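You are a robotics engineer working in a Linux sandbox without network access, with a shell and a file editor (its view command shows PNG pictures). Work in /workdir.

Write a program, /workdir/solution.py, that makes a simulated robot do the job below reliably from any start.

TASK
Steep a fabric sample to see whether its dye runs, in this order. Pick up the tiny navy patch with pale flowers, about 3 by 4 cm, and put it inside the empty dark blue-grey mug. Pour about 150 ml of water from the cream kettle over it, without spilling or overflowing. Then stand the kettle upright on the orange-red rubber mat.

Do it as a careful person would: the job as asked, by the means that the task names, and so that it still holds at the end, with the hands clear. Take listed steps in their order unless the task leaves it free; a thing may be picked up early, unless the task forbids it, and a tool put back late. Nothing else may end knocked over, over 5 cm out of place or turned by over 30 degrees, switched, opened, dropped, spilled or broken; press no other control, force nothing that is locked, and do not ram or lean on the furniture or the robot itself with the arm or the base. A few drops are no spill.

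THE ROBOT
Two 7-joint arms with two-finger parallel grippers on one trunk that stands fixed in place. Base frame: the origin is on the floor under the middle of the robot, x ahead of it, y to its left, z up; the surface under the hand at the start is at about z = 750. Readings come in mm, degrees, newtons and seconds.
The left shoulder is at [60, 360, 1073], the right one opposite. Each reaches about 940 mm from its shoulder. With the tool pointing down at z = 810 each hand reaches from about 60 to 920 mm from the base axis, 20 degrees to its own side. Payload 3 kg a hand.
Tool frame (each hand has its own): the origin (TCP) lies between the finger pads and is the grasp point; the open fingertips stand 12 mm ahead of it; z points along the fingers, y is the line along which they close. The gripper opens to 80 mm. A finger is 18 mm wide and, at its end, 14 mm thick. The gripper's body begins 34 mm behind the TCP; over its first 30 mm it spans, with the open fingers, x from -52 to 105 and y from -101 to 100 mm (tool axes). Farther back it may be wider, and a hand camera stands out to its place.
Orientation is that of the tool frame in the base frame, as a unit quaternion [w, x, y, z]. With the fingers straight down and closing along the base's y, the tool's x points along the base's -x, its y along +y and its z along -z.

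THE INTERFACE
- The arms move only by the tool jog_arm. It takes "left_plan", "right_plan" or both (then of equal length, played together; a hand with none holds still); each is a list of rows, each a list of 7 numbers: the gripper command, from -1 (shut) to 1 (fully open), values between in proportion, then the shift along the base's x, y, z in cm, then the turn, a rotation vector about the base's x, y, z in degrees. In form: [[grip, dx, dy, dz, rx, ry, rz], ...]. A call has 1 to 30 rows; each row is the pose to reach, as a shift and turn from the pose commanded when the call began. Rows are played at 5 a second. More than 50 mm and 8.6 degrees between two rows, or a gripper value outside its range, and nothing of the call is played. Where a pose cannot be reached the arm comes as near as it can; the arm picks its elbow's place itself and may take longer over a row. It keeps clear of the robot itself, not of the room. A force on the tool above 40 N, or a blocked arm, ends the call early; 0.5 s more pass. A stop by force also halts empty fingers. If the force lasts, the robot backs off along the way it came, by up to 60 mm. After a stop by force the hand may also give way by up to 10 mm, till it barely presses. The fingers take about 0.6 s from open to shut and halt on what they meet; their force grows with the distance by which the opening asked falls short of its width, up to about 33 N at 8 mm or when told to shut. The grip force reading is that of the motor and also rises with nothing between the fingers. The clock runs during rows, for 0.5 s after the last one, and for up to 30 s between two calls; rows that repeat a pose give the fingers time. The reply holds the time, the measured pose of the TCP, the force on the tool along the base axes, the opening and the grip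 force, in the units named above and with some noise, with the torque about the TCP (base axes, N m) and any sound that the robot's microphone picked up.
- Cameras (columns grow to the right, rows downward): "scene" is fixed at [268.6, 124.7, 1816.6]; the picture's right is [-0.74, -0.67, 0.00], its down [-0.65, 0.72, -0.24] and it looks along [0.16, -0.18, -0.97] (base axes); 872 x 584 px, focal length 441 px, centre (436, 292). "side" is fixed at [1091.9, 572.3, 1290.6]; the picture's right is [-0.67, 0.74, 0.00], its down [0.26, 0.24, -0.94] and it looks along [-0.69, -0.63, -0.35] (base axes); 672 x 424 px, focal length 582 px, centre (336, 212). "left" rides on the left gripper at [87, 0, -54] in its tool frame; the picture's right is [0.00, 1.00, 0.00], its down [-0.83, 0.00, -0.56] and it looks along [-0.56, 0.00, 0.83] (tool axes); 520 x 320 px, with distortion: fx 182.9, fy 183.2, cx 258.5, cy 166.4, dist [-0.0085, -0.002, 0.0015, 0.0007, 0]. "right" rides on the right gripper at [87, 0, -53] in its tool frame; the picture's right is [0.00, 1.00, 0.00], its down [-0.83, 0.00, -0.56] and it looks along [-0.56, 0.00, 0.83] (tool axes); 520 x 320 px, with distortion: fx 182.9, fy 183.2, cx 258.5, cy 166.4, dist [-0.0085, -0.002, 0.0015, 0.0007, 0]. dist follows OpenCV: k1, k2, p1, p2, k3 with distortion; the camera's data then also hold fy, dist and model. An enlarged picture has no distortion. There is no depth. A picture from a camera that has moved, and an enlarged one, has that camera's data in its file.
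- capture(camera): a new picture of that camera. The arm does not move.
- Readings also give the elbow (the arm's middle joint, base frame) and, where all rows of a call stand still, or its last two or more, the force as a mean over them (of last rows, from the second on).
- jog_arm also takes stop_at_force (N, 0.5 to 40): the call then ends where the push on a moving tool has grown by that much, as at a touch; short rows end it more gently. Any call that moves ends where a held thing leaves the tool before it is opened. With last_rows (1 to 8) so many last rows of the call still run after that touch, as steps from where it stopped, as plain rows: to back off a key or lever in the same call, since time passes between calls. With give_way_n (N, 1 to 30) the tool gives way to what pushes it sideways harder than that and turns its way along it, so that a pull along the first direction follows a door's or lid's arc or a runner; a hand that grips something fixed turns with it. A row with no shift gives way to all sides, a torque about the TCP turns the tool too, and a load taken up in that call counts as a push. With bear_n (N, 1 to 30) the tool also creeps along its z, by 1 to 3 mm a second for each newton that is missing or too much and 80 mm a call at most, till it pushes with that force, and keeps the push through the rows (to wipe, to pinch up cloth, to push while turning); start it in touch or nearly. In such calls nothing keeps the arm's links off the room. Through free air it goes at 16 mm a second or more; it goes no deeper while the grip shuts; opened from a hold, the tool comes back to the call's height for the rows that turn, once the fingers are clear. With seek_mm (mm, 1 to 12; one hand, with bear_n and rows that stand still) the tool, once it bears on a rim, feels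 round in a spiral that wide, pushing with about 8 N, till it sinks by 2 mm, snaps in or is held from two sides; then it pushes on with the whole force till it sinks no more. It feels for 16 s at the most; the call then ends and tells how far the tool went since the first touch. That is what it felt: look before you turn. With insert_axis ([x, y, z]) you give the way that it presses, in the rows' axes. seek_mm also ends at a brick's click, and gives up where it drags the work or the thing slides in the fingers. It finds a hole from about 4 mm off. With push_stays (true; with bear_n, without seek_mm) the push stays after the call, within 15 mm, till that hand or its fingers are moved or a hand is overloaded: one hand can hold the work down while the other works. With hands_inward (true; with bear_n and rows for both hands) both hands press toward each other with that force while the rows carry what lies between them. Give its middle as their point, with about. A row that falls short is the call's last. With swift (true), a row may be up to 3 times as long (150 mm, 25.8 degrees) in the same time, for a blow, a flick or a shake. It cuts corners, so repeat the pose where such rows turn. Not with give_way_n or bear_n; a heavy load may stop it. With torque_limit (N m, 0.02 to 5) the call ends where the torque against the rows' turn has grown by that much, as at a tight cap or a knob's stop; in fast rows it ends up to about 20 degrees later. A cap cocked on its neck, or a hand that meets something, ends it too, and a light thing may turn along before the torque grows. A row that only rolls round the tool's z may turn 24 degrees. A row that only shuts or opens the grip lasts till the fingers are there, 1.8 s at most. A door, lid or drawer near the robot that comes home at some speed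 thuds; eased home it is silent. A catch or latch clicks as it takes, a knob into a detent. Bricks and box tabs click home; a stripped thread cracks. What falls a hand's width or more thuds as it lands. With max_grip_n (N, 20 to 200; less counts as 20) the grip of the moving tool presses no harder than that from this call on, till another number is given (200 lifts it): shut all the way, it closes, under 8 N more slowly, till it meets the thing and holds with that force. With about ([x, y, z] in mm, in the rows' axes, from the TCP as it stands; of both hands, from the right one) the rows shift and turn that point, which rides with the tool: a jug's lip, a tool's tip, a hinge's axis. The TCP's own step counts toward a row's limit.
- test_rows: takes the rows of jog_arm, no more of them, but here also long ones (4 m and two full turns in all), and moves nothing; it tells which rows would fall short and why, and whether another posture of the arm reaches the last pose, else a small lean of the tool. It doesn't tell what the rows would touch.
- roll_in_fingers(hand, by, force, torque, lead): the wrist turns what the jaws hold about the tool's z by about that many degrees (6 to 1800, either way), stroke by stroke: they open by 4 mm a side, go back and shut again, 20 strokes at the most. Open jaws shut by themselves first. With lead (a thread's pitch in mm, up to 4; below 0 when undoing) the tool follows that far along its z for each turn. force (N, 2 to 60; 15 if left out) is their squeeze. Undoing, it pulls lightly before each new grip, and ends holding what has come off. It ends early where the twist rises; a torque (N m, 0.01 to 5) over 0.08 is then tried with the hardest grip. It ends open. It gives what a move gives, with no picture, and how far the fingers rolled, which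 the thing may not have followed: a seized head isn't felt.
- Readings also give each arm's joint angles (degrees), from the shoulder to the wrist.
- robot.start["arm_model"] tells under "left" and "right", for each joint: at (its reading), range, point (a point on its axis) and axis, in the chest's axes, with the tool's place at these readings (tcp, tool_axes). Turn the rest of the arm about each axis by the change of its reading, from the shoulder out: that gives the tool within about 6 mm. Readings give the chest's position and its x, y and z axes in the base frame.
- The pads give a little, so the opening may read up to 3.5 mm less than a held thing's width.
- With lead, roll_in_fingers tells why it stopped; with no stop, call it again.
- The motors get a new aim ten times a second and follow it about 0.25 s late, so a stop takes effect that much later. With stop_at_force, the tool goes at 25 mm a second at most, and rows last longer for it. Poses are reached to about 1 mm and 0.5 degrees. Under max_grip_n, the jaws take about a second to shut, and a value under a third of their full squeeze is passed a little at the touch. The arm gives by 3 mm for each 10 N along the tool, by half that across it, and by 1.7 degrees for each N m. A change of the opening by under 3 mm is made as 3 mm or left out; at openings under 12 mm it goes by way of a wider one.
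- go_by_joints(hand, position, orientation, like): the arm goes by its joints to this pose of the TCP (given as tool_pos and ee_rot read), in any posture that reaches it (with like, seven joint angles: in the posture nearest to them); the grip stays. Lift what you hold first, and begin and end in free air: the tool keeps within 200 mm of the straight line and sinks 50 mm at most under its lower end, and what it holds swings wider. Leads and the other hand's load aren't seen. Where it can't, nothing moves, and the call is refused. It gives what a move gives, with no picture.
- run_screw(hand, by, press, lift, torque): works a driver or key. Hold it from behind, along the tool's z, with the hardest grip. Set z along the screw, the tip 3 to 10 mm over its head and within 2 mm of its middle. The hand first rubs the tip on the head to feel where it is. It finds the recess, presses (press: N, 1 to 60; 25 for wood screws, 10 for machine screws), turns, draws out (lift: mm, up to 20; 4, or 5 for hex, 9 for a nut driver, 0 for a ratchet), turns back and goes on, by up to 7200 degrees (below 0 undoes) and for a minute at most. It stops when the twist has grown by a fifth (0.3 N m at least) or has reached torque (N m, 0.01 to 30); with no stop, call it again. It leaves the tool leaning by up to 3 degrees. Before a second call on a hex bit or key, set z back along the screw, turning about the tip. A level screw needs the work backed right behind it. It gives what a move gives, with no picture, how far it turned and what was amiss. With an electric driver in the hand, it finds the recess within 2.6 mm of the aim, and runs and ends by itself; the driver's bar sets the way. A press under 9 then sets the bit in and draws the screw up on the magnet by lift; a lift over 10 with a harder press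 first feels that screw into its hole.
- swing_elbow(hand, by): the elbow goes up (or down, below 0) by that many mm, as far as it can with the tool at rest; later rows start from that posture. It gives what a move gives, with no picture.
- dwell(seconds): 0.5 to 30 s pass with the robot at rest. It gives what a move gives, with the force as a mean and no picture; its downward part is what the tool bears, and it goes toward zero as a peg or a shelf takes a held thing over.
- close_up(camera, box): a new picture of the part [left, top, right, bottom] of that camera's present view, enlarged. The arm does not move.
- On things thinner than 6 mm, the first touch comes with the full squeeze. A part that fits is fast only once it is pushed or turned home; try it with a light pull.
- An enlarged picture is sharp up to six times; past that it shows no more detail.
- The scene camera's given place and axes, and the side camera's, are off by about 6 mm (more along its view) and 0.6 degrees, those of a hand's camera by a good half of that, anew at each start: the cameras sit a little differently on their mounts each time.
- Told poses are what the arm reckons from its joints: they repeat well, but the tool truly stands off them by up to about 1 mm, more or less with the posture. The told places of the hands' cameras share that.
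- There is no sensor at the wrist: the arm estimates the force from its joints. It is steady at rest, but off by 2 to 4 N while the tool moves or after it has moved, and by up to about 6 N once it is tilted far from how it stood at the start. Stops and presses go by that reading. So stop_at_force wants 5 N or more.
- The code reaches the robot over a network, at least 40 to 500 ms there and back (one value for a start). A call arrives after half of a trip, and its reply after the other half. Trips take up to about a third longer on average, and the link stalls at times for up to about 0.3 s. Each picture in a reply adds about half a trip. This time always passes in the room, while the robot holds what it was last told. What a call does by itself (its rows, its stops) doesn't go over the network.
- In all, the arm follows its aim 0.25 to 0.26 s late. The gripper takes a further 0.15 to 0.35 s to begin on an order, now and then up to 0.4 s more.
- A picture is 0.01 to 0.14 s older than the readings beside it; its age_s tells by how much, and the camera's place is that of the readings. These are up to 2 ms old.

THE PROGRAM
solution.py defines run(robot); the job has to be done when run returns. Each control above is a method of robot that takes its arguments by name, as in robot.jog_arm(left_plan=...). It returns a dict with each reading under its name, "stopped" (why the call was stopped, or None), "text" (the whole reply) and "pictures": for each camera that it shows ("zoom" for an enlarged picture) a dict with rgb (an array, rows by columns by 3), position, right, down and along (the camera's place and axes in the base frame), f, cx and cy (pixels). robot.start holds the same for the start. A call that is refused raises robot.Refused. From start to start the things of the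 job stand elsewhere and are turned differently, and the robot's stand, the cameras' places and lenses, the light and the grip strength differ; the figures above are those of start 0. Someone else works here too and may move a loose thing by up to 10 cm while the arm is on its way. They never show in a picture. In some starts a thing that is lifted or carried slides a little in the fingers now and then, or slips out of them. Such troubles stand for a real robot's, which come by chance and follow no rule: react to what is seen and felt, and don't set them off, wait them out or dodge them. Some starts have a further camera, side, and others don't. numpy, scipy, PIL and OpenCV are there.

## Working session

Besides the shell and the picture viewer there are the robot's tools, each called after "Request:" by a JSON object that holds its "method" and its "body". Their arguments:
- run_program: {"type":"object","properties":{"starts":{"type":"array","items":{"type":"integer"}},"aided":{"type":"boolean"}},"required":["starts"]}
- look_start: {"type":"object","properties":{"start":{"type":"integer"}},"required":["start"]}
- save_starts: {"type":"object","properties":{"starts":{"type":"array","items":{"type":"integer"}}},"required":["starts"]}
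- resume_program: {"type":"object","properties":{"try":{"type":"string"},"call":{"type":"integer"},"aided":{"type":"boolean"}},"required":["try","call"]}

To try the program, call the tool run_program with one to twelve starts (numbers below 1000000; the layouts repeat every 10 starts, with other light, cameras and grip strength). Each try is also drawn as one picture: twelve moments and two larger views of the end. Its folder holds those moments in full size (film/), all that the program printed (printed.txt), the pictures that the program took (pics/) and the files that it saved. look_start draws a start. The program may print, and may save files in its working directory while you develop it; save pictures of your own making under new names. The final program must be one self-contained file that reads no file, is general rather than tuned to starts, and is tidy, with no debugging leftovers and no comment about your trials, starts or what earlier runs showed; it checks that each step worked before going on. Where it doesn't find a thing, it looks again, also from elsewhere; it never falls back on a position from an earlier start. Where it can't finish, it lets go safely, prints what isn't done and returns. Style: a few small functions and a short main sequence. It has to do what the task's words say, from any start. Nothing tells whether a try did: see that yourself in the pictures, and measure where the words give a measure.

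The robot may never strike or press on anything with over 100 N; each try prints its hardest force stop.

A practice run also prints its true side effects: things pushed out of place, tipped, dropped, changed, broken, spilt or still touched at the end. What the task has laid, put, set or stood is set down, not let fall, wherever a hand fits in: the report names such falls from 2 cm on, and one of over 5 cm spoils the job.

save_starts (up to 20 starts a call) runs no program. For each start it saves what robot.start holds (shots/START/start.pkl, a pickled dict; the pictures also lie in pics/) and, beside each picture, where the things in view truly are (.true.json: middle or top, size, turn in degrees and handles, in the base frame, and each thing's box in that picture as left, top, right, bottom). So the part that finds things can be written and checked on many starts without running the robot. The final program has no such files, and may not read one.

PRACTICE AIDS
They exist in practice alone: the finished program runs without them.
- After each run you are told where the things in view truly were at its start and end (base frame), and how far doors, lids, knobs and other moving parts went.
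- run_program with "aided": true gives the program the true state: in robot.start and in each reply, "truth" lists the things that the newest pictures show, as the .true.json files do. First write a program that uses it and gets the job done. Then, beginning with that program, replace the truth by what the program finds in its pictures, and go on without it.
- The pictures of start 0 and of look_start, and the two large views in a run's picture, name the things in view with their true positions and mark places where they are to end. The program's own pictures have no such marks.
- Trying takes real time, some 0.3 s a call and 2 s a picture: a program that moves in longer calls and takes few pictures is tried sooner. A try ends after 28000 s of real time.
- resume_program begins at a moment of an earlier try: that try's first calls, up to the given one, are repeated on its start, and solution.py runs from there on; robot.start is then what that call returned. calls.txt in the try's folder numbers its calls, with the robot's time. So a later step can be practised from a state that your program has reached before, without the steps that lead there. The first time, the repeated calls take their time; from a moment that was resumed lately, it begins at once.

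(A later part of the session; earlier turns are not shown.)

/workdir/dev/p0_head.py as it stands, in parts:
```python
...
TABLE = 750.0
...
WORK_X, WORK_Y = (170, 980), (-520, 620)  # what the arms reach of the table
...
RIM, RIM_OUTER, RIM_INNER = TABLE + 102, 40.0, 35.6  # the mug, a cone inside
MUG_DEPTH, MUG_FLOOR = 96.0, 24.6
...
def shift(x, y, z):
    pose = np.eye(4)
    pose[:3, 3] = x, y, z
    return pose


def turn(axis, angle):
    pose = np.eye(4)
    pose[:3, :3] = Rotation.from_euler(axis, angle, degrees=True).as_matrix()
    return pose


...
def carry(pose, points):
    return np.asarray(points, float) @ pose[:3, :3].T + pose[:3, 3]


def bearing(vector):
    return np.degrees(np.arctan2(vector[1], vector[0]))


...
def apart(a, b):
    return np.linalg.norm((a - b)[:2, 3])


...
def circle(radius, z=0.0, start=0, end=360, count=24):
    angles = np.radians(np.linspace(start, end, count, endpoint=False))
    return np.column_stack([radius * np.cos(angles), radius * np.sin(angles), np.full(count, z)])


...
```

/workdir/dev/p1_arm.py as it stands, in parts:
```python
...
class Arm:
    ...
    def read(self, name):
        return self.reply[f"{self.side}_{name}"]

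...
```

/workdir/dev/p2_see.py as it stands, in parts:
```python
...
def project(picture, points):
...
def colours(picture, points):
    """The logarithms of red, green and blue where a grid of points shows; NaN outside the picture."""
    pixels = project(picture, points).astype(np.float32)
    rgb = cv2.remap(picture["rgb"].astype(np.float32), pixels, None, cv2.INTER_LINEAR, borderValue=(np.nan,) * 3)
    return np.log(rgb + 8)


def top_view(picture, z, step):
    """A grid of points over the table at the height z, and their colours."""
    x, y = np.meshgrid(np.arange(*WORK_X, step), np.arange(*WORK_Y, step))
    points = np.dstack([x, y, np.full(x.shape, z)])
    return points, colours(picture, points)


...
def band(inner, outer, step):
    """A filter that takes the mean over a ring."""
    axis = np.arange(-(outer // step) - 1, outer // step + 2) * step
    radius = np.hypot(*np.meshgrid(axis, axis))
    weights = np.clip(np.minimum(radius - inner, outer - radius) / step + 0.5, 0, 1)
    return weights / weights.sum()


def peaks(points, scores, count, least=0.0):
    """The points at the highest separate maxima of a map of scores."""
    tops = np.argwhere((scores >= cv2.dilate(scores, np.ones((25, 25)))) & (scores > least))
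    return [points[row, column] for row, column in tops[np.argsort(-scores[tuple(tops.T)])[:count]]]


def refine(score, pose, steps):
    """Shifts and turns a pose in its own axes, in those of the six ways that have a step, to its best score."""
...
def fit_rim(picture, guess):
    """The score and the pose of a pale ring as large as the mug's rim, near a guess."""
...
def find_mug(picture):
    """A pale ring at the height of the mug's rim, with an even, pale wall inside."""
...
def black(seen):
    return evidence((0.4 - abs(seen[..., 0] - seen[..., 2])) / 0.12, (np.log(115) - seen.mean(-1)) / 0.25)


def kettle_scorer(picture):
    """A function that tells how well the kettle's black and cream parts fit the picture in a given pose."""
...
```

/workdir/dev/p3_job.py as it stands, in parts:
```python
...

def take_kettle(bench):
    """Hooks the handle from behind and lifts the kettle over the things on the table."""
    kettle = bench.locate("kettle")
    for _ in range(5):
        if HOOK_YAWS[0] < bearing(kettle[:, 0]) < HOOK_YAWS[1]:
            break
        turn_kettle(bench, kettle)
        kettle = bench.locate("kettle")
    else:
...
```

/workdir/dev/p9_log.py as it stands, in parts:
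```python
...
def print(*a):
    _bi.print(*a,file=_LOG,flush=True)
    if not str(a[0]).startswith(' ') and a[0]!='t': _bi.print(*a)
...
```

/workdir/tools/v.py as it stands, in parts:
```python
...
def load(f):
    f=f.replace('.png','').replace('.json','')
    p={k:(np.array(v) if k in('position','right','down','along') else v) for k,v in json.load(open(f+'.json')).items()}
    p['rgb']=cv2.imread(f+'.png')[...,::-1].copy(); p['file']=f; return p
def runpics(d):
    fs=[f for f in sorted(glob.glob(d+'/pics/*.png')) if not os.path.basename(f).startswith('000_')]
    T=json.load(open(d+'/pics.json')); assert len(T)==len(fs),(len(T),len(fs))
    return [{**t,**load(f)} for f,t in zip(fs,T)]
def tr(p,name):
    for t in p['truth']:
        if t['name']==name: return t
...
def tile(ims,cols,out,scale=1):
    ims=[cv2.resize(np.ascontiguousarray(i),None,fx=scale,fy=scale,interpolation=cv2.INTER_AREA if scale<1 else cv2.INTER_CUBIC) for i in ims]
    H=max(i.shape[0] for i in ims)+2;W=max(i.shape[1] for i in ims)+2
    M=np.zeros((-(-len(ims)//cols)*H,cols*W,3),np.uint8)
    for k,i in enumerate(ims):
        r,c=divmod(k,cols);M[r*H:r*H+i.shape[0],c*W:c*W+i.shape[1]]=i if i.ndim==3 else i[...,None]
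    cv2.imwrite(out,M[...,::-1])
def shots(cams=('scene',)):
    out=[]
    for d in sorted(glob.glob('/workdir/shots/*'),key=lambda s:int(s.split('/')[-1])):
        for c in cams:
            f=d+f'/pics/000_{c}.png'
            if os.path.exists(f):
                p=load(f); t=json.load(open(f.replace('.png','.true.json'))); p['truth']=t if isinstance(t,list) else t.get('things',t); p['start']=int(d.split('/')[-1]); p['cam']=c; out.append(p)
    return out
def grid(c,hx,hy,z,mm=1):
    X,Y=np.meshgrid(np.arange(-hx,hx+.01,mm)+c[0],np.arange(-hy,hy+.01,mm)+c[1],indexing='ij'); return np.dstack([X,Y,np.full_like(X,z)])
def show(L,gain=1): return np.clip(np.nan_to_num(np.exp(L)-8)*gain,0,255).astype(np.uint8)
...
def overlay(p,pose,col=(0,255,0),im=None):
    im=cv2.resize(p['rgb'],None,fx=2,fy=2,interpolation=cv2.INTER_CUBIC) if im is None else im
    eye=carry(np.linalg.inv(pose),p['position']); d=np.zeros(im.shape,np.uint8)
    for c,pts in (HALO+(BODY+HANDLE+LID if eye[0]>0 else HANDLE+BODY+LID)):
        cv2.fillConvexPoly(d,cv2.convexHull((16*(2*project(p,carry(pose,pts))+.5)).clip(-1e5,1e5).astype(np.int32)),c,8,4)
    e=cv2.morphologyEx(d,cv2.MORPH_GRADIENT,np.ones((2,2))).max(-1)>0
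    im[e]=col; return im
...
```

```bash
cd /workdir && cat > /tmp/a.py <<'E'
exec(open('/workdir/tools/v.py').read())
runs=sorted(glob.glob('/workdir/runs/01[01]_*'))
ims=[]
for d in runs:
    for p in runpics(d):
        if p['cam'] in('left','right') and 'zoom' in p['file'] and ('put_patch' in p['who'] and 'pour' not in p['who']):
            g=find_mug(p)
            s,f=fit_rim(p,g)
            rs=np.arange(30,46,0.1)
            # per-angle edges
            L=colours(p,carry(g,np.array([circle(r,count=72) for r in rs]))).mean(-1)
            L=cv2.GaussianBlur(L,(5,5),0)
            D=np.gradient(L,axis=0)
            inner=rs[np.argmax(D*((rs>33)&(rs<39))[:,None],axis=0)]
            outer=rs[np.argmin(D*((rs>38)&(rs<44))[:,None],axis=0)]
            print(d[-2:],'inner',np.median(inner).round(2),'outer',np.median(outer).round(2),'ratio',(np.median(inner)/np.median(outer)).round(3),'dz',(f[2,3]-RIM).round(1), 'f',round(p['f']),p['rgb'].shape)
            im=p['rgb'].copy()
            for r in (RIM_INNER,RIM_OUTER):
                for q in project(p,carry(f,circle(r,count=36))): cv2.circle(im,tuple(np.round(q).astype(int)),1,(255,0,0),-1)
            for q in project(p,carry(f,circle(MUG_FLOOR,-MUG_DEPTH,count=24))): cv2.circle(im,tuple(np.round(q).astype(int)),1,(255,0,0),-1)
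            ims.append(im); break
tile([ims[i] for i in (1,5,6,8)],2,'view/prof.png',1)
E
python /tmp/a.py
```

```text
20 inner 37.1 outer 41.8 ratio 0.888 dz 7.2 f 657 (321, 520, 3)
23 inner 36.0 outer 40.6 ratio 0.887 dz 3.0 f 658 (321, 520, 3)
24 inner 36.3 outer 40.8 ratio 0.89 dz 5.3 f 658 (321, 520, 3)
29 inner 36.15 outer 40.6 ratio 0.89 dz 4.1 f 662 (321, 520, 3)
30 inner 36.45 outer 41.2 ratio 0.885 dz 6.0 f 657 (321, 520, 3)
35 inner 37.5 outer 42.3 ratio 0.887 dz 12.0 f 652 (321, 520, 3)
36 inner 36.7 outer 41.3 ratio 0.889 dz 2.8 f 648 (321, 520, 3)
37 inner 37.0 outer 41.6 ratio 0.889 dz 6.4 f 658 (321, 520, 3)
38 inner 36.2 outer 40.5 ratio 0.894 dz 3.9 f 658 (321, 520, 3)
39 inner 37.05 outer 41.65 ratio 0.89 dz 9.6 f 663 (321, 520, 3)
```

View /workdir/view/prof.png

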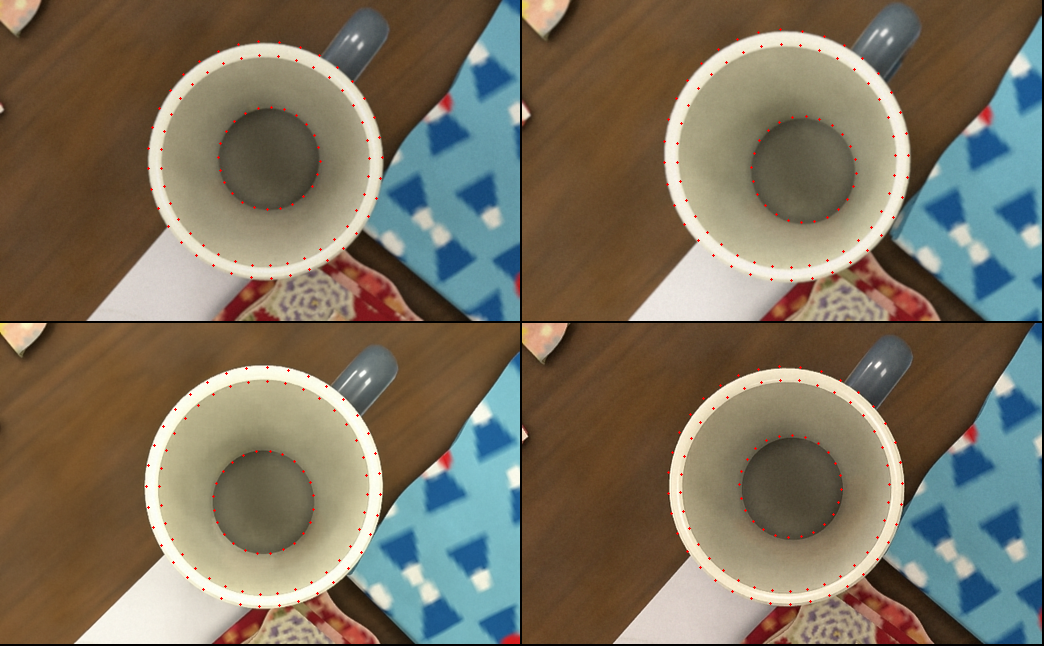

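```bash
cd /workdir && cat > /tmp/a.py <<'E'
exec(open('/workdir/tools/v.py').read())
runs=sorted(glob.glob('/workdir/runs/00[89]_*')+glob.glob('/workdir/runs/010_*'))
for d in runs:
    last=None
    try: P=runpics(d)
    except Exception as e: print(d,e); continue
    for p in P:
        t=tr(p,'navy floral patch')
        if t and t['centre'][0]>700 and t['centre'][2]<845:
            s=str((t['centre'],t.get('corners'),t.get('top_z')))
            if s!=last: print(d[-11:],p['file'][-13:],s)
            last=s
E
python /tmp/a.py | cut -c1-250 | head -50
```

```text
008_start21 pics/039_zoom ([792.0, -173.0, 764.0], [[790.0, -192.0, 769.0], [806.0, -187.0, 764.0], [796.0, -156.0, 768.0], [784.0, -156.0, 763.0]], 770.0)
008_start21 pics/111_zoom ([790.0, -174.0, 763.0], [[787.0, -194.0, 765.0], [804.0, -189.0, 764.0], [794.0, -158.0, 766.0], [781.0, -159.0, 768.0]], 769.0)
008_start21 pics/117_zoom ([790.0, -174.0, 763.0], [[787.0, -194.0, 765.0], [804.0, -189.0, 764.0], [793.0, -158.0, 766.0], [781.0, -159.0, 767.0]], 769.0)
008_start21 ics/129_right ([790.0, -174.0, 763.0], [[787.0, -194.0, 765.0], [804.0, -189.0, 764.0], [793.0, -158.0, 766.0], [781.0, -159.0, 768.0]], 769.0)
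009_start20 pics/046_zoom ([780.0, -125.0, 764.0], [[785.0, -145.0, 764.0], [800.0, -130.0, 764.0], [775.0, -110.0, 769.0], [764.0, -116.0, 768.0]], 771.0)
009_start22 pics/044_zoom ([774.0, -180.0, 764.0], [[774.0, -200.0, 766.0], [791.0, -190.0, 764.0], [773.0, -163.0, 767.0], [761.0, -167.0, 768.0]], 769.0)
009_start22 pics/134_zoom ([774.0, -180.0, 764.0], [[774.0, -200.0, 765.0], [791.0, -190.0, 763.0], [773.0, -163.0, 766.0], [761.0, -167.0, 768.0]], 769.0)
009_start22 pics/136_zoom ([774.0, -180.0, 764.0], [[774.0, -200.0, 766.0], [791.0, -190.0, 763.0], [773.0, -163.0, 766.0], [761.0, -167.0, 768.0]], 769.0)
009_start22 pics/140_zoom ([774.0, -180.0, 764.0], [[774.0, -200.0, 765.0], [791.0, -190.0, 763.0], [773.0, -163.0, 766.0], [761.0, -167.0, 768.0]], 769.0)
009_start22 pics/155_zoom ([774.0, -180.0, 763.0], [[774.0, -200.0, 765.0], [791.0, -190.0, 763.0], [773.0, -163.0, 766.0], [761.0, -167.0, 768.0]], 769.0)
009_start22 pics/165_zoom ([774.0, -180.0, 763.0], [[774.0, -200.0, 766.0], [791.0, -190.0, 763.0], [773.0, -163.0, 766.0], [761.0, -167.0, 768.0]], 769.0)
009_start22 ics/183_right ([774.0, -180.0, 764.0], [[774.0, -200.0, 765.0], [791.0, -190.0, 763.0], [773.0, -163.0, 766.0], [761.0, -167.0, 768.0]], 769.0)
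010_start20 ics/061_right ([782.0, -121.0, 765.0], [[784.0, -140.0, 772.0], [799.0, -132.0, 763.0], [781.0, -104.0, 766.0], [770.0, -107.0, 757.0]], 772.0)
010_start23 ics/060_right ([776.0, -132.0, 764.0], [[779.0, -151.0, 765.0], [794.0, -141.0, 764.0], [773.0, -115.0, 768.0], [762.0, -120.0, 768.0]], 770.0)
010_start23 pics/152_zoom ([776.0, -132.0, 764.0], [[779.0, -151.0, 769.0], [793.0, -141.0, 764.0], [773.0, -115.0, 768.0], [762.0, -120.0, 768.0]], 770.0)
010_start23 pics/154_zoom ([775.0, -132.0, 764.0], [[779.0, -152.0, 768.0], [793.0, -141.0, 763.0], [773.0, -116.0, 768.0], [762.0, -120.0, 768.0]], 769.0)
010_start23 pics/156_zoom ([775.0, -132.0, 764.0], [[779.0, -152.0, 768.0], [793.0, -141.0, 763.0], [772.0, -116.0, 768.0], [762.0, -120.0, 768.0]], 769.0)
010_start23 pics/157_zoom ([775.0, -132.0, 764.0], [[779.0, -152.0, 768.0], [793.0, -141.0, 763.0], [773.0, -116.0, 768.0], [762.0, -120.0, 768.0]], 769.0)
010_start23 ics/200_right ([775.0, -132.0, 764.0], [[779.0, -151.0, 768.0], [793.0, -141.0, 763.0], [772.0, -115.0, 768.0], [762.0, -120.0, 768.0]], 769.0)
010_start24 ics/061_right ([770.0, -124.0, 773.0], [[759.0, -138.0, 782.0], [785.0, -123.0, 760.0], [771.0, -109.0, 760.0], [759.0, -130.0, 778.0]], 790.0)
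010_start24 pics/155_zoom ([771.0, -126.0, 773.0], [[759.0, -139.0, 782.0], [784.0, -126.0, 757.0], [774.0, -111.0, 760.0], [759.0, -139.0, 782.0]], 790.0)
010_start24 pics/158_zoom ([771.0, -126.0, 773.0], [[759.0, -139.0, 782.0], [784.0, -126.0, 758.0], [774.0, -111.0, 760.0], [759.0, -139.0, 782.0]], 790.0)
010_start24 pics/159_zoom ([771.0, -126.0, 773.0], [[759.0, -139.0, 782.0], [784.0, -126.0, 757.0], [774.0, -111.0, 760.0], [759.0, -139.0, 782.0]], 790.0)
010_start24 pics/161_zoom ([771.0, -126.0, 773.0], [[759.0, -139.0, 782.0], [784.0, -126.0, 758.0], [774.0, -111.0, 760.0], [759.0, -139.0, 782.0]], 790.0)
010_start24 pics/162_zoom ([771.0, -126.0, 773.0], [[759.0, -139.0, 782.0], [784.0, -126.0, 757.0], [774.0, -111.0, 760.0], [759.0, -139.0, 782.0]], 790.0)
010_start24 ics/213_right ([771.0, -126.0, 773.0], [[759.0, -138.0, 782.0], [784.0, -126.0, 758.0], [774.0, -111.0, 760.0], [759.0, -138.0, 782.0]], 790.0)
010_start29 ics/061_right ([779.0, -75.0, 765.0], [[784.0, -93.0, 770.0], [798.0, -82.0, 765.0], [775.0, -59.0, 767.0], [764.0, -64.0, 768.0]], 770.0)
```

```bash
cd /workdir && cat > /tmp/a.py <<'E'
exec(open('/workdir/tools/v.py').read())
ims=[]
for d in ('011_start36','011_start38'):
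    P=[p for p in runpics('/workdir/runs/'+d) if 'water_in_mug' in p['who']]
    for p in (P[0],P[-1]):
        g=find_mug(p); s,f=fit_rim(p,g)
        im=cv2.resize(p['rgb'],None,fx=2,fy=2,interpolation=cv2.INTER_CUBIC)
        far=bearing(f[:3,3]-p['position'])
        def dots(pts,c):
            for q in project(p,carry(f,pts)): cv2.circle(im,tuple(np.round(2*q+.5).astype(int)),1,c,-1)
        dots(circle(RIM_INNER,count=36),(255,0,0)); dots(circle(RIM_OUTER,count=36),(255,0,0))
        dots(circle(MUG_FLOOR,-96,far-60,far+60,7),(255,0,0))
        dots(circle(24.15,-90,far-60,far+60,7),(0,0,255))
        h=60.5; dots(circle(np.interp(h,[0,96],[MUG_FLOOR,RIM_INNER]),h-96,far-90,far+90,13),(0,160,0))
        ims.append(im[60:600,250:800])
tile(ims,2,'view/prof.png',1)
E
python /tmp/a.py
```

```text
(no output)
```

View /workdir/view/prof.png

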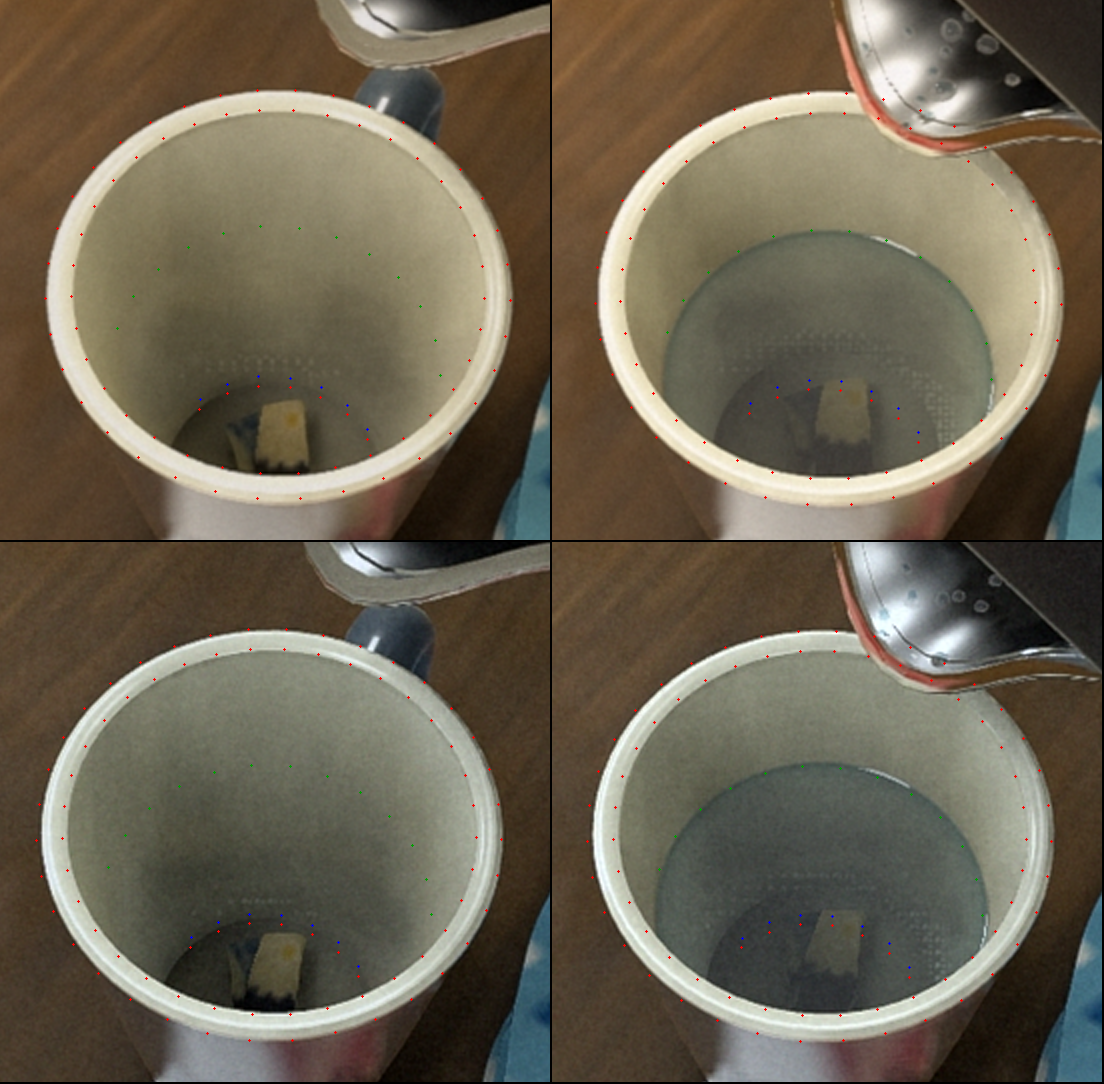

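```bash
cd /workdir && cat > /tmp/a.py <<'E'
exec(open('/workdir/tools/v.py').read())
from multiprocessing import Pool
P=shots()
for d in sorted(glob.glob('/workdir/runs/01[01]_*')):
    for p in runpics(d):
        if p['cam']=='scene': p['start']=d[-2:]+'p'; P.append(p); break
def job(i):
    p=P[i]
    points, seen = top_view(p, TABLE + 203, 3)
    discs = np.subtract(*(cv2.filter2D(black(seen), -1, band(*radii, 3)) for radii in ((0, 56), (66, 85))))
    score = kettle_scorer(p)
    out=[]
    for x,y,_ in peaks(points, discs, 3, 1.0):
        d=discs[int((y-WORK_Y[0])/3+.5),int((x-WORK_X[0])/3+.5)]
        g=max((shift(x, y, TABLE) @ turn("z", yaw) for yaw in range(0, 360, 8)), key=score)
        s,f=refine(score, g, [4, 4, 0, 0, 0, 4])
        out.append(f"d{d:.2f} ({x:.0f},{y:.0f}) s{s:.2f} mv{apart(f,g):.0f}")
    return f"{p['start']} "+' | '.join(out)
with Pool(8) as pool: print('\n'.join(pool.map(job,range(len(P)))))
E
nproc; OMP_NUM_THREADS=1 python /tmp/a.py
```

```text
2
0 d1.59 (776,293) s0.70 mv5 | d1.12 (539,140) s0.28 mv16 | d1.12 (170,110) s0.60 mv29
1 d1.75 (443,239) s0.60 mv12 | d1.59 (806,194) s0.75 mv8 | d1.18 (593,68) s0.33 mv11
2 d1.62 (671,236) s0.46 mv6 | d1.10 (479,128) s0.14 mv15 | d1.03 (974,74) s-0.14 mv96
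3 d1.30 (170,-301) s-0.21 mv8 | d1.30 (170,218) s0.10 mv17 | d1.15 (170,53) s0.78 mv111
4 d1.62 (719,131) s0.80 mv8 | d1.57 (401,359) s0.75 mv4 | d1.20 (170,-307) s-0.13 mv4
5 d1.63 (401,347) s0.75 mv2 | d1.27 (170,-322) s-0.09 mv10 | d1.23 (626,104) s0.34 mv8
6 d1.63 (437,368) s0.80 mv5 | d1.17 (170,11) s0.62 mv120 | d1.16 (551,-520) s0.44 mv21
7 d1.27 (170,212) s0.56 mv127 | d1.22 (443,479) s0.56 mv9 | d1.18 (305,287) s-0.00 mv26
8 d1.42 (590,476) s0.73 mv10 | d1.26 (428,290) s0.25 mv16 | d1.10 (401,-331) s0.29 mv14
9 d1.75 (305,371) s0.77 mv2 | d1.32 (170,-313) s-0.14 mv5 | d1.12 (512,128) s0.45 mv14
10 d1.17 (404,248) s0.47 mv7 | d1.05 (170,143) s0.73 mv35
11 d1.68 (431,227) s0.47 mv5 | d1.31 (170,-322) s-0.03 mv25 | d1.16 (761,203) s0.64 mv15
12 d1.60 (563,68) s0.48 mv2 | d1.23 (170,-376) s-0.10 mv4 | d1.08 (257,-520) s-0.32 mv5
13 d1.82 (584,-520) s0.83 mv12 | d1.79 (755,515) s0.74 mv6 | d1.47 (977,617) s0.65 mv240
14 d1.81 (740,272) s0.73 mv5 | d1.78 (395,326) s0.67 mv2 | d1.25 (749,-511) s0.78 mv43
15 d1.81 (626,164) s0.74 mv4 | d1.57 (410,362) s0.80 mv1 | d1.01 (449,53) s0.24 mv12
16 d1.97 (758,-520) s0.81 mv16 | d1.51 (434,392) s0.41 mv5 | d1.19 (389,-265) s-0.04 mv8
17 d1.64 (443,332) s0.86 mv1 | d1.42 (530,479) s0.10 mv26 | d1.28 (572,-265) s0.39 mv5
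18 d1.66 (368,215) s0.84 mv5 | d1.50 (170,404) s0.71 mv98 | d1.13 (170,92) s0.64 mv32
19 d1.41 (455,236) s0.43 mv4 | d1.31 (434,-403) s0.44 mv10 | d1.23 (218,251) s0.58 mv1
20p d1.72 (410,242) s0.84 mv2 | d1.35 (170,344) s-0.13 mv4 | d1.10 (170,191) s0.44 mv205
23p d1.76 (413,332) s0.77 mv9 | d1.12 (263,-355) s-0.29 mv27
24p d1.76 (398,341) s0.73 mv7 | d1.08 (266,-328) s-0.31 mv31
29p d1.06 (290,362) s0.89 mv17
30p d1.56 (404,230) s0.72 mv2 | d1.14 (170,92) s0.63 mv26 | d1.11 (170,-13) s0.75 mv95
35p d1.72 (392,353) s0.78 mv4 | d1.21 (170,506) s0.13 mv11
36p d1.73 (428,374) s0.74 mv2 | d1.16 (170,-67) s0.50 mv68 | d1.11 (170,62) s0.56 mv102
37p d1.67 (440,332) s0.71 mv1 | d1.21 (170,-55) s0.59 mv11 | d1.19 (170,77) s0.55 mv11
38p d1.67 (362,206) s0.85 mv3 | d1.53 (170,617) s-0.11 mv42
39p d1.68 (296,377) s0.71 mv6 | d1.05 (401,617) s-0.13 mv44
```

```bash
cd /workdir && cat > /tmp/a.py <<'E'
exec(open('/workdir/tools/v.py').read())
from multiprocessing import Pool
P=[]
for d in sorted(glob.glob('/workdir/runs/01[01]_*')):
    for p in runpics(d):
        if ('take_kettle' in p['who'] and p['who'].endswith('look')) or (p['cam']=='scene' and d[-2:]=='29'): p['start']=d[-2:]+p['cam'][0]; P.append(p)
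def job(i):
    p=P[i]
    points, seen = top_view(p, TABLE + 203, 3)
    discs = np.subtract(*(cv2.filter2D(black(seen), -1, band(*radii, 3),borderType=cv2.BORDER_CONSTANT) for radii in ((0, 56), (66, 85))))
    score = kettle_scorer(p)
    out=[]; best=None
    for x,y,_ in peaks(points, discs, 3, 0.7):
        d=discs[int((y-WORK_Y[0])/3+.5),int((x-WORK_X[0])/3+.5)]
        g=max((shift(x, y, TABLE) @ turn("z", yaw) for yaw in range(0, 360, 8)), key=score)
        s,f=refine(score, g, [4, 4, 0, 0, 0, 4])
        out.append(f"d{d:.2f} ({x:.0f},{y:.0f}) s{s:.2f} mv{apart(f,g):.0f}")
        if best is None or s>best[0]: best=(s,f)
    return f"{p['start']} "+' | '.join(out),best
with Pool(2) as pool: R=pool.map(job,range(len(P)))
print('\n'.join(r[0] for r in R))
o=np.argsort([r[1][0] for r in R])[:4]
ims=[]
for i in o:
    p=P[i]; c=2*project(p,carry(R[i][1][1],[0,0,150])).astype(int); im=overlay(p,R[i][1][1]); 
    x0=max(0,c[0]-220);y0=max(0,c[1]-200); ims.append(im[y0:y0+400,x0:x0+440])
tile(ims,2,'view/k.png',1); print([P[i]['start'] for i in o])
E
OMP_NUM_THREADS=1 python /tmp/a.py
```

```text
20l d1.81 (410,233) s0.81 mv2 | d1.03 (230,218) s0.35 mv14 | d0.83 (230,53) s0.31 mv97
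20l d1.81 (410,233) s0.80 mv2 | d1.02 (230,212) s0.35 mv13 | d0.82 (230,41) s0.32 mv104
20l d1.82 (410,233) s0.81 mv2 | d1.02 (230,215) s0.36 mv15 | d0.83 (230,41) s0.33 mv115
23l d1.72 (410,338) s0.70 mv3 | d1.05 (230,254) s0.31 mv10 | d0.86 (230,134) s0.27 mv71
23l d1.75 (416,332) s0.77 mv4 | d1.05 (233,254) s0.30 mv10 | d0.87 (686,227) s0.18 mv4
24l d1.81 (389,347) s0.70 mv7 | d1.02 (221,251) s0.29 mv13 | d1.02 (677,239) s0.17 mv7
24l d1.80 (392,341) s0.67 mv2 | d1.03 (674,239) s0.19 mv8 | d1.00 (221,257) s0.28 mv19
29s d1.06 (290,362) s0.89 mv17 | d1.01 (584,569) s0.62 mv13 | d0.89 (704,203) s0.13 mv36
29s d1.07 (290,362) s0.89 mv17 | d1.01 (584,569) s0.62 mv13 | d0.89 (704,203) s0.13 mv36
29s d1.06 (290,362) s0.89 mv18 | d1.02 (584,569) s0.62 mv13 | d0.89 (704,203) s0.13 mv36
29l d1.67 (293,377) s0.83 mv4 | d0.80 (188,278) s0.50 mv22 | d0.80 (620,284) s0.79 mv171
29l d1.62 (293,377) s0.84 mv5 | d0.81 (623,284) s0.74 mv147 | d0.81 (188,281) s0.51 mv22
29l d1.64 (293,377) s0.85 mv4 | d0.84 (623,284) s0.72 mv167 | d0.81 (188,281) s0.51 mv22
30r 
30l d1.75 (410,233) s0.82 mv2 | d1.00 (224,215) s0.37 mv20 | d0.86 (377,-13) s-0.46 mv35
30l d1.72 (410,239) s0.79 mv5 | d1.00 (227,215) s0.37 mv18 | d0.85 (386,-10) s-0.42 mv38
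30l d1.76 (413,236) s0.85 mv3 | d1.00 (227,218) s0.35 mv18 | d0.87 (383,-10) s-0.40 mv35
36l d1.76 (440,368) s0.65 mv6 | d1.27 (239,215) s0.12 mv14 | d0.91 (686,278) s0.15 mv6
37l d1.67 (437,335) s0.66 mv3 | d1.00 (254,245) s0.25 mv44 | d0.90 (689,260) s0.10 mv6
37l d1.58 (434,338) s0.60 mv4 | d1.01 (251,248) s0.27 mv49 | d0.84 (689,260) s0.06 mv6
38l d1.80 (356,200) s0.73 mv3 | d0.94 (218,188) s0.54 mv14 | d0.77 (230,-19) s0.54 mv197
38l d1.80 (353,200) s0.76 mv4 | d1.00 (212,185) s0.49 mv13 | d0.84 (227,-22) s0.49 mv195
39l d1.45 (296,371) s0.88 mv6 | d0.82 (629,278) s0.29 mv14 | d0.81 (194,269) s0.54 mv17
39l d1.51 (293,374) s0.90 mv7 | d0.87 (623,278) s0.28 mv18 | d0.77 (350,119) s-0.34 mv12Traceback (most recent call last):
  File "/tmp/a.py", line 22, in <module>
    o=np.argsort([r[1][0] for r in R])[:4]
                  ~~~~^^^
TypeError: 'NoneType' object is not subscriptable
```

View /workdir/view/k.png

```text
The path /workdir/view/k.png does not exist. Please provide a valid path.
```

```bash
cd /workdir && sed -i 's/o=np.argsort(\[r\[1\]\[0\] for r in R\])\[:4\]/o=list(np.argsort([r[1][0] if r[1] else 9 for r in R])[:5])+[7]/; s/^print(.\\n..join(r\[0\] for r in R))//; s/tile(ims,2/tile(ims,3/' /tmp/a.py && OMP_NUM_THREADS=1 python /tmp/a.py
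```

```text
['37l', '36l', '37l', '24l', '24l', '29s']
```

View /workdir/view/k.png

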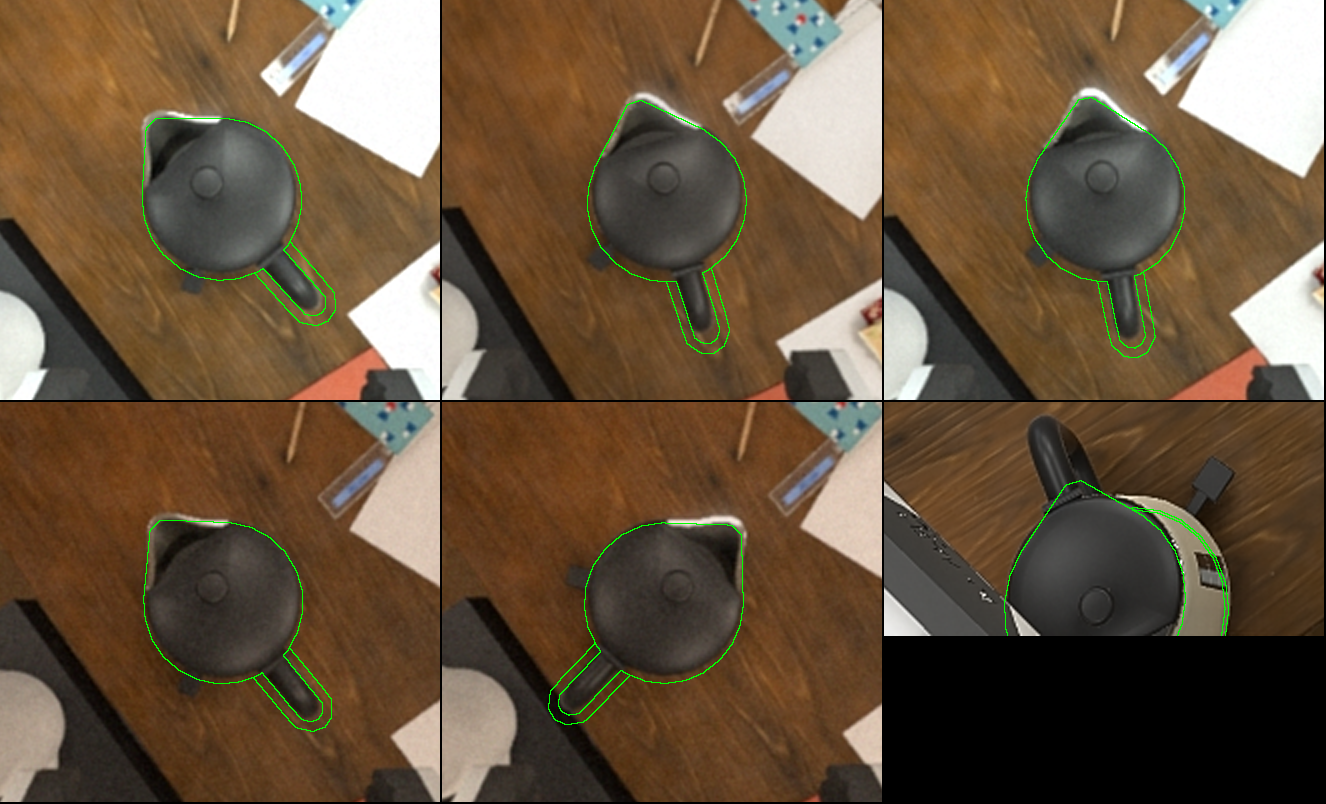

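```bash
cd /workdir && cat > /tmp/a.py <<'E'
exec(open('/workdir/tools/v.py').read())
P=shots(('left','right','scene'))
for d in sorted(glob.glob('/workdir/runs/011_*')):
    for c in ('left','right','scene'):
        p=load(d+f'/pics/000_{c}'); p['cam']=c; p['start']=int(d[-2:]); P.append(p)
for c in ('left','right','scene'):
    rows=[]
    for p in P:
        if p['cam']!=c: continue
        L=np.log(p['rgb'].astype(float)+8).reshape(-1,3)
        wood=(L[:,0]-L[:,2]>0.45)&(L[:,0]-2*L[:,1]+L[:,2]<0.15)&(L[:,1]<np.log(130))
        w=np.median(L[wood],axis=0)
        g=L.mean(1); top=np.median(L[(g>np.percentile(g,93))&(g<np.percentile(g,98))],axis=0)
        rows.append([p['start'],np.exp(w.mean())-8,w[0]-w[2],w[0]-2*w[1]+w[2],np.exp(top.mean())-8,top[0]-top[2],top[0]-2*top[1]+top[2]])
    r=np.array(rows); np.set_printoptions(precision=2,suppress=True,linewidth=200)
    print(c,'min',r[:,1:].min(0),'max',r[:,1:].max(0),'std',r[:,1:].std(0))
E
python /tmp/a.py
```

```text
left min [ 61.54   0.71  -0.26 195.29  -0.06  -0.08] max [ 82.26   0.96  -0.14 254.     0.12   0.02] std [ 6.16  0.06  0.02 16.83  0.05  0.02]
right min [ 55.35   0.67  -0.25 163.    -0.05  -0.05] max [ 92.3    1.01  -0.13 252.31   0.25   0.05] std [ 8.49  0.07  0.02 20.65  0.06  0.02]
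scene min [54.4   0.67 -0.23   nan   nan   nan] max [79.09  0.96 -0.13   nan   nan   nan] std [6.21 0.07 0.03  nan  nan  nan]
numpy/_core/fromnumeric.py:3860: RuntimeWarning: Mean of empty slice.
  return _methods._mean(a, axis=axis, dtype=dtype,
numpy/_core/_methods.py:136: RuntimeWarning: invalid value encountered in divide
  ret = um.true_divide(
```

```bash
cd /workdir && cat > /tmp/a.py <<'E'
exec(open('/workdir/tools/v.py').read())
p=[p for p in runpics('/workdir/runs/011_start38') if p['cam']=='scene'][0]
G=grid((600,0),450,620,TABLE+2,1.0)
im=show(colours(p,G[::-1,::-1].copy()))
for x in range(200,1001,100):
    for y in range(-600,601,100):
        c=(int(620-y),int(1050-x)); cv2.circle(im,c,2,(0,255,0),-1)
        if y%200==0 and x%200==0: cv2.putText(im,f'{x},{y}',c,0,0.4,(255,255,0),1)
tile([im],1,'view/top.png')
E
python /tmp/a.py
```

```text
(no output)
```

View /workdir/view/top.png

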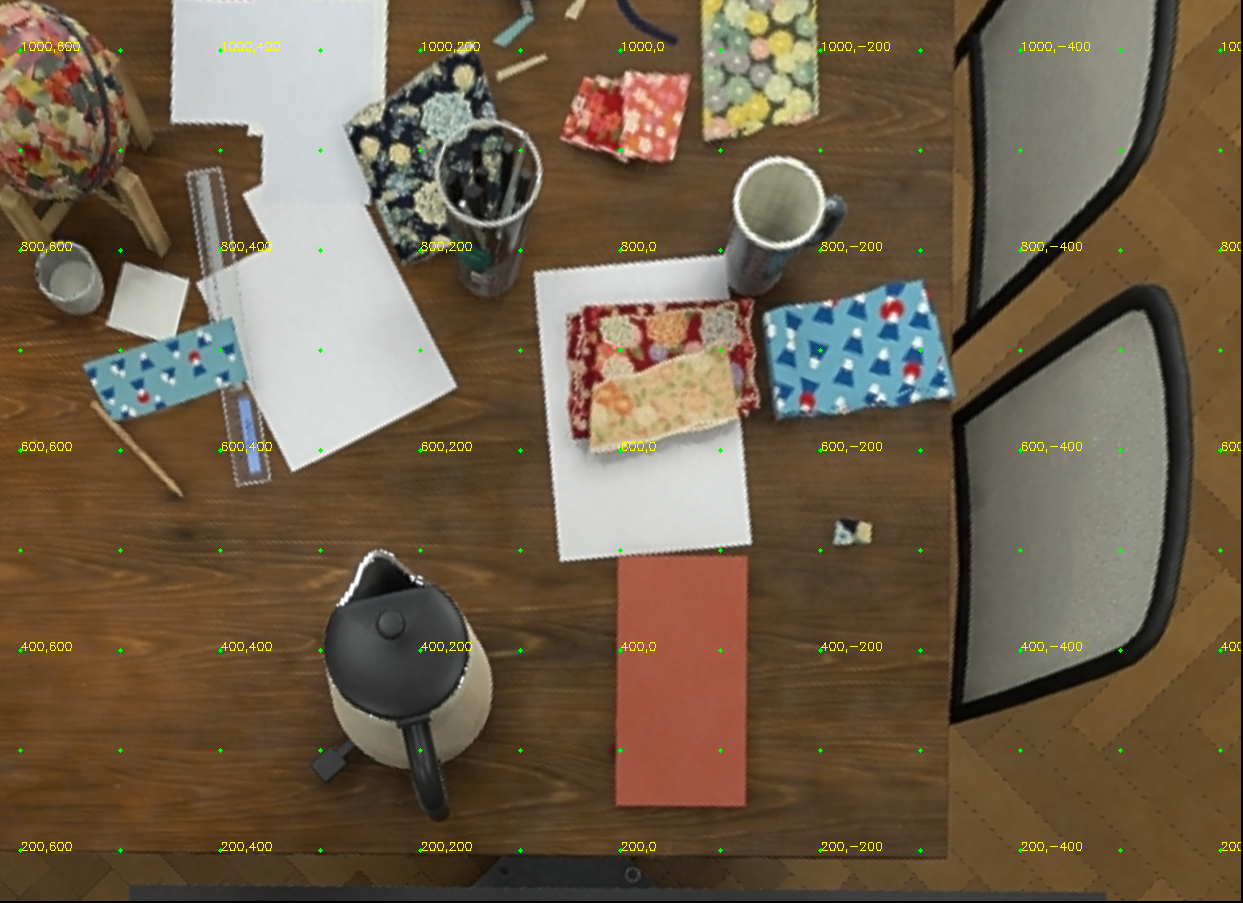

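```bash
cd /workdir && for s in 37; do grep -n "take_kettle\|set_kettle\|stand_kettle\|stands" runs/011_start$s/log.txt | grep -v "locate\|test\|turn_kettle" | cut -c1-170; done; for s in 30 36 38 39; do grep "take_kettle r\|take_kettle>grip r" runs/011_start$s/log.txt | tail -4 | grep -o "F \[[^]]*\] w [0-9.]*" | paste -sd' '; done;  for s in 30 36 37 38 39; do grep -h "stands" runs/011_start$s/log.txt | grep -v pic| tr -s ' ' | paste -sd'|'; done
```

```text
67:   stands 0.77 [-5.8  2.5  0.   0.   0.  -1.6]
78:62 93.8 pour_water>take_kettle>use>park>travel>swing l [379, 540, 1200] F [0, 0, 0] w 80.1 q [-29, -35, 0, 133, 0, 82, -29]
79:63 95.0 pour_water>take_kettle>grip r [380, -540, 1200] F [1, -2, -2] w 79.6 q [-29, -35, 0, 133, 0, 82, -29]
80:64 98.1 pour_water>take_kettle>swing r [461, 146, 1058] F [0, 0, -2] w 79.6 q [-28, 44, 77, 122, 92, 36, 30]
81:65 98.8 pour_water>take_kettle r [461, 146, 1059] F [0, 0, -3] w 79.6 q [-28, 44, 77, 122, 92, 36, 30]
82:66 pic 12 right pour_water>take_kettle>kettle_stands None
83:   stands 0.74 [-7.3 -1.7  0.   0.   0.  -0.8]
84:67 100.8 pour_water>take_kettle r [456, 176, 898] F [0, -1, 0] w 79.6 q [-12, 62, 60, 113, 91, 38, 15]
85:68 pic 13 right pour_water>take_kettle>kettle_stands None
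86:   stands 0.75 [-10.    0.2   0.    0.    0.   -1.2]
87:69 104.2 pour_water>take_kettle r [448, 235, 898] F [0, 0, -2] w 79.6 q [-4, 66, 61, 105, 93, 33, 14]
88:70 106.1 pour_water>take_kettle>grip r [448, 235, 898] F [-1, -1, -1] w 0.0 q [-4, 66, 61, 105, 93, 33, 14]
89:71 109.1 pour_water>take_kettle r [448, 236, 929] F [0, -1, -16] w 0.0 q [-6, 63, 63, 106, 94, 32, 16]
90:72 pic 14 right pour_water>take_kettle>kettle_stands None
91:   stands 0.75 [-3.2  0.4  0.   0.   0.  -0.7]
92:73 111.8 pour_water>take_kettle r [448, 235, 1070] F [-1, -1, -14] w 0.0 q [-12, 49, 73, 110, 95, 29, 29]
260:140 172.9 stand_kettle_on_mat r [412, -101, 1070] F [2, -1, -14] w 0.0 q [-18, 1, 26, 140, 76, 100, 37]
261:141 175.1 stand_kettle_on_mat r [412, -101, 924] F [-2, -3, -12] w 0.0 q [-15, 24, 23, 137, 70, 88, 22]
262:142 pic 52 left stand_kettle_on_mat None
264:143 176.7 stand_kettle_on_mat>set_kettle_down r [412, -100, 916] F [2, -3, -13] w 0.0 q [-14, 26, 23, 136, 69, 88, 22]
265:144 178.7 stand_kettle_on_mat>set_kettle_down r [414, -102, 905] F [4, -4, -2] w 0.0 q [-14, 28, 22, 135, 69, 87, 21]
266:145 180.9 stand_kettle_on_mat>set_kettle_down>grip r [414, -101, 904] F [2, -1, -2] w 79.8 q [-14, 28, 22, 135, 69, 87, 21]
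267:146 182.4 stand_kettle_on_mat>set_kettle_down r [442, -164, 903] F [2, -1, 0] w 79.8 q [-18, 30, 18, 130, 62, 92, 23]
268:147 pic 53 right stand_kettle_on_mat>kettle_stands None
269:   stands 0.71 [-6.2  2.   0.   0.   0.  -1. ]
270:148 pic 54 left stand_kettle_on_mat None
F [2, -3, 1] w 79.8 F [3, -6, 2] w 0.0 F [2, -3, -11] w 0.0 F [1, -2, -11] w 0.0
F [1, -1, -4] w 79.9 F [-2, 0, -7] w 0.0 F [0, 0, -16] w 0.0 F [1, 0, -16] w 0.0
F [0, -2, 0] w 79.6 F [-1, 2, 0] w 0.0 F [0, -1, -13] w 0.0 F [1, -1, -13] w 0.0
F [0, -2, -1] w 79.2 F [0, -2, -1] w 0.0 F [0, 0, -15] w 0.0 F [0, -2, -15] w 0.0
 stands 0.76 [2.4 3.4 0. 0. 0. 0.1]| stands 0.72 [-0.8 1.6 0. 0. 0. -1.2]| stands 0.78 [-2.9 -6.4 0. 0. 0. -0.3]| stands 0.7 [-4.6 -6.1 0. 0. 0. -0.3]| stands 0.68 [-3.2 -5.2 0. -0. 0. 0.8]| stands 0.73 [-5.6 0.1 0. 0. 0. -1. ]
 stands 0.75 [-7.9 0.5 0. 0. 0. -2.6]| stands 0.72 [-11.2 -0.3 0. 0. 0. -2.1]| stands 0.76 [-2.6 0.1 0. -0. -0. -0.9]| stands 0.76 [-5.5 0.4 0. 0. 0. -0.2]
 stands 0.77 [-5.8 2.5 0. 0. 0. -1.6]| stands 0.74 [-7.3 -1.7 0. 0. 0. -0.8]| stands 0.75 [-10. 0.2 0. 0. 0. -1.2]| stands 0.75 [-3.2 0.4 0. 0. 0. -0.7]| stands 0.71 [-6.2 2. 0. 0. 0. -1. ]
 stands 0.77 [-6.9 -1. 0. 0. 0. -1.7]| stands 0.75 [-10.3 2.4 0. 0. 0. -2.6]| stands 0.7 [-12.8 3.5 0. 0. 0. -2.8]| stands 0.77 [-0.1 2.2 0. 0. -0. -2.9]| stands 0.8 [-4.7 1.3 0. 0. 0. -1.7]
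 stands 0.88 [-0.1 4.2 0. 0. 0. -0.3]| stands 0.8 [-5. -0.3 0. 0. 0. -0.4]| stands 0.82 [-10.6 -1. 0. 0. 0. -0.4]| stands 0.83 [-1.4 -1.6 0. -0. 0. 0.2]| stands 0.85 [-10.4 -0.9 0. 0. 0. 0. ]
```

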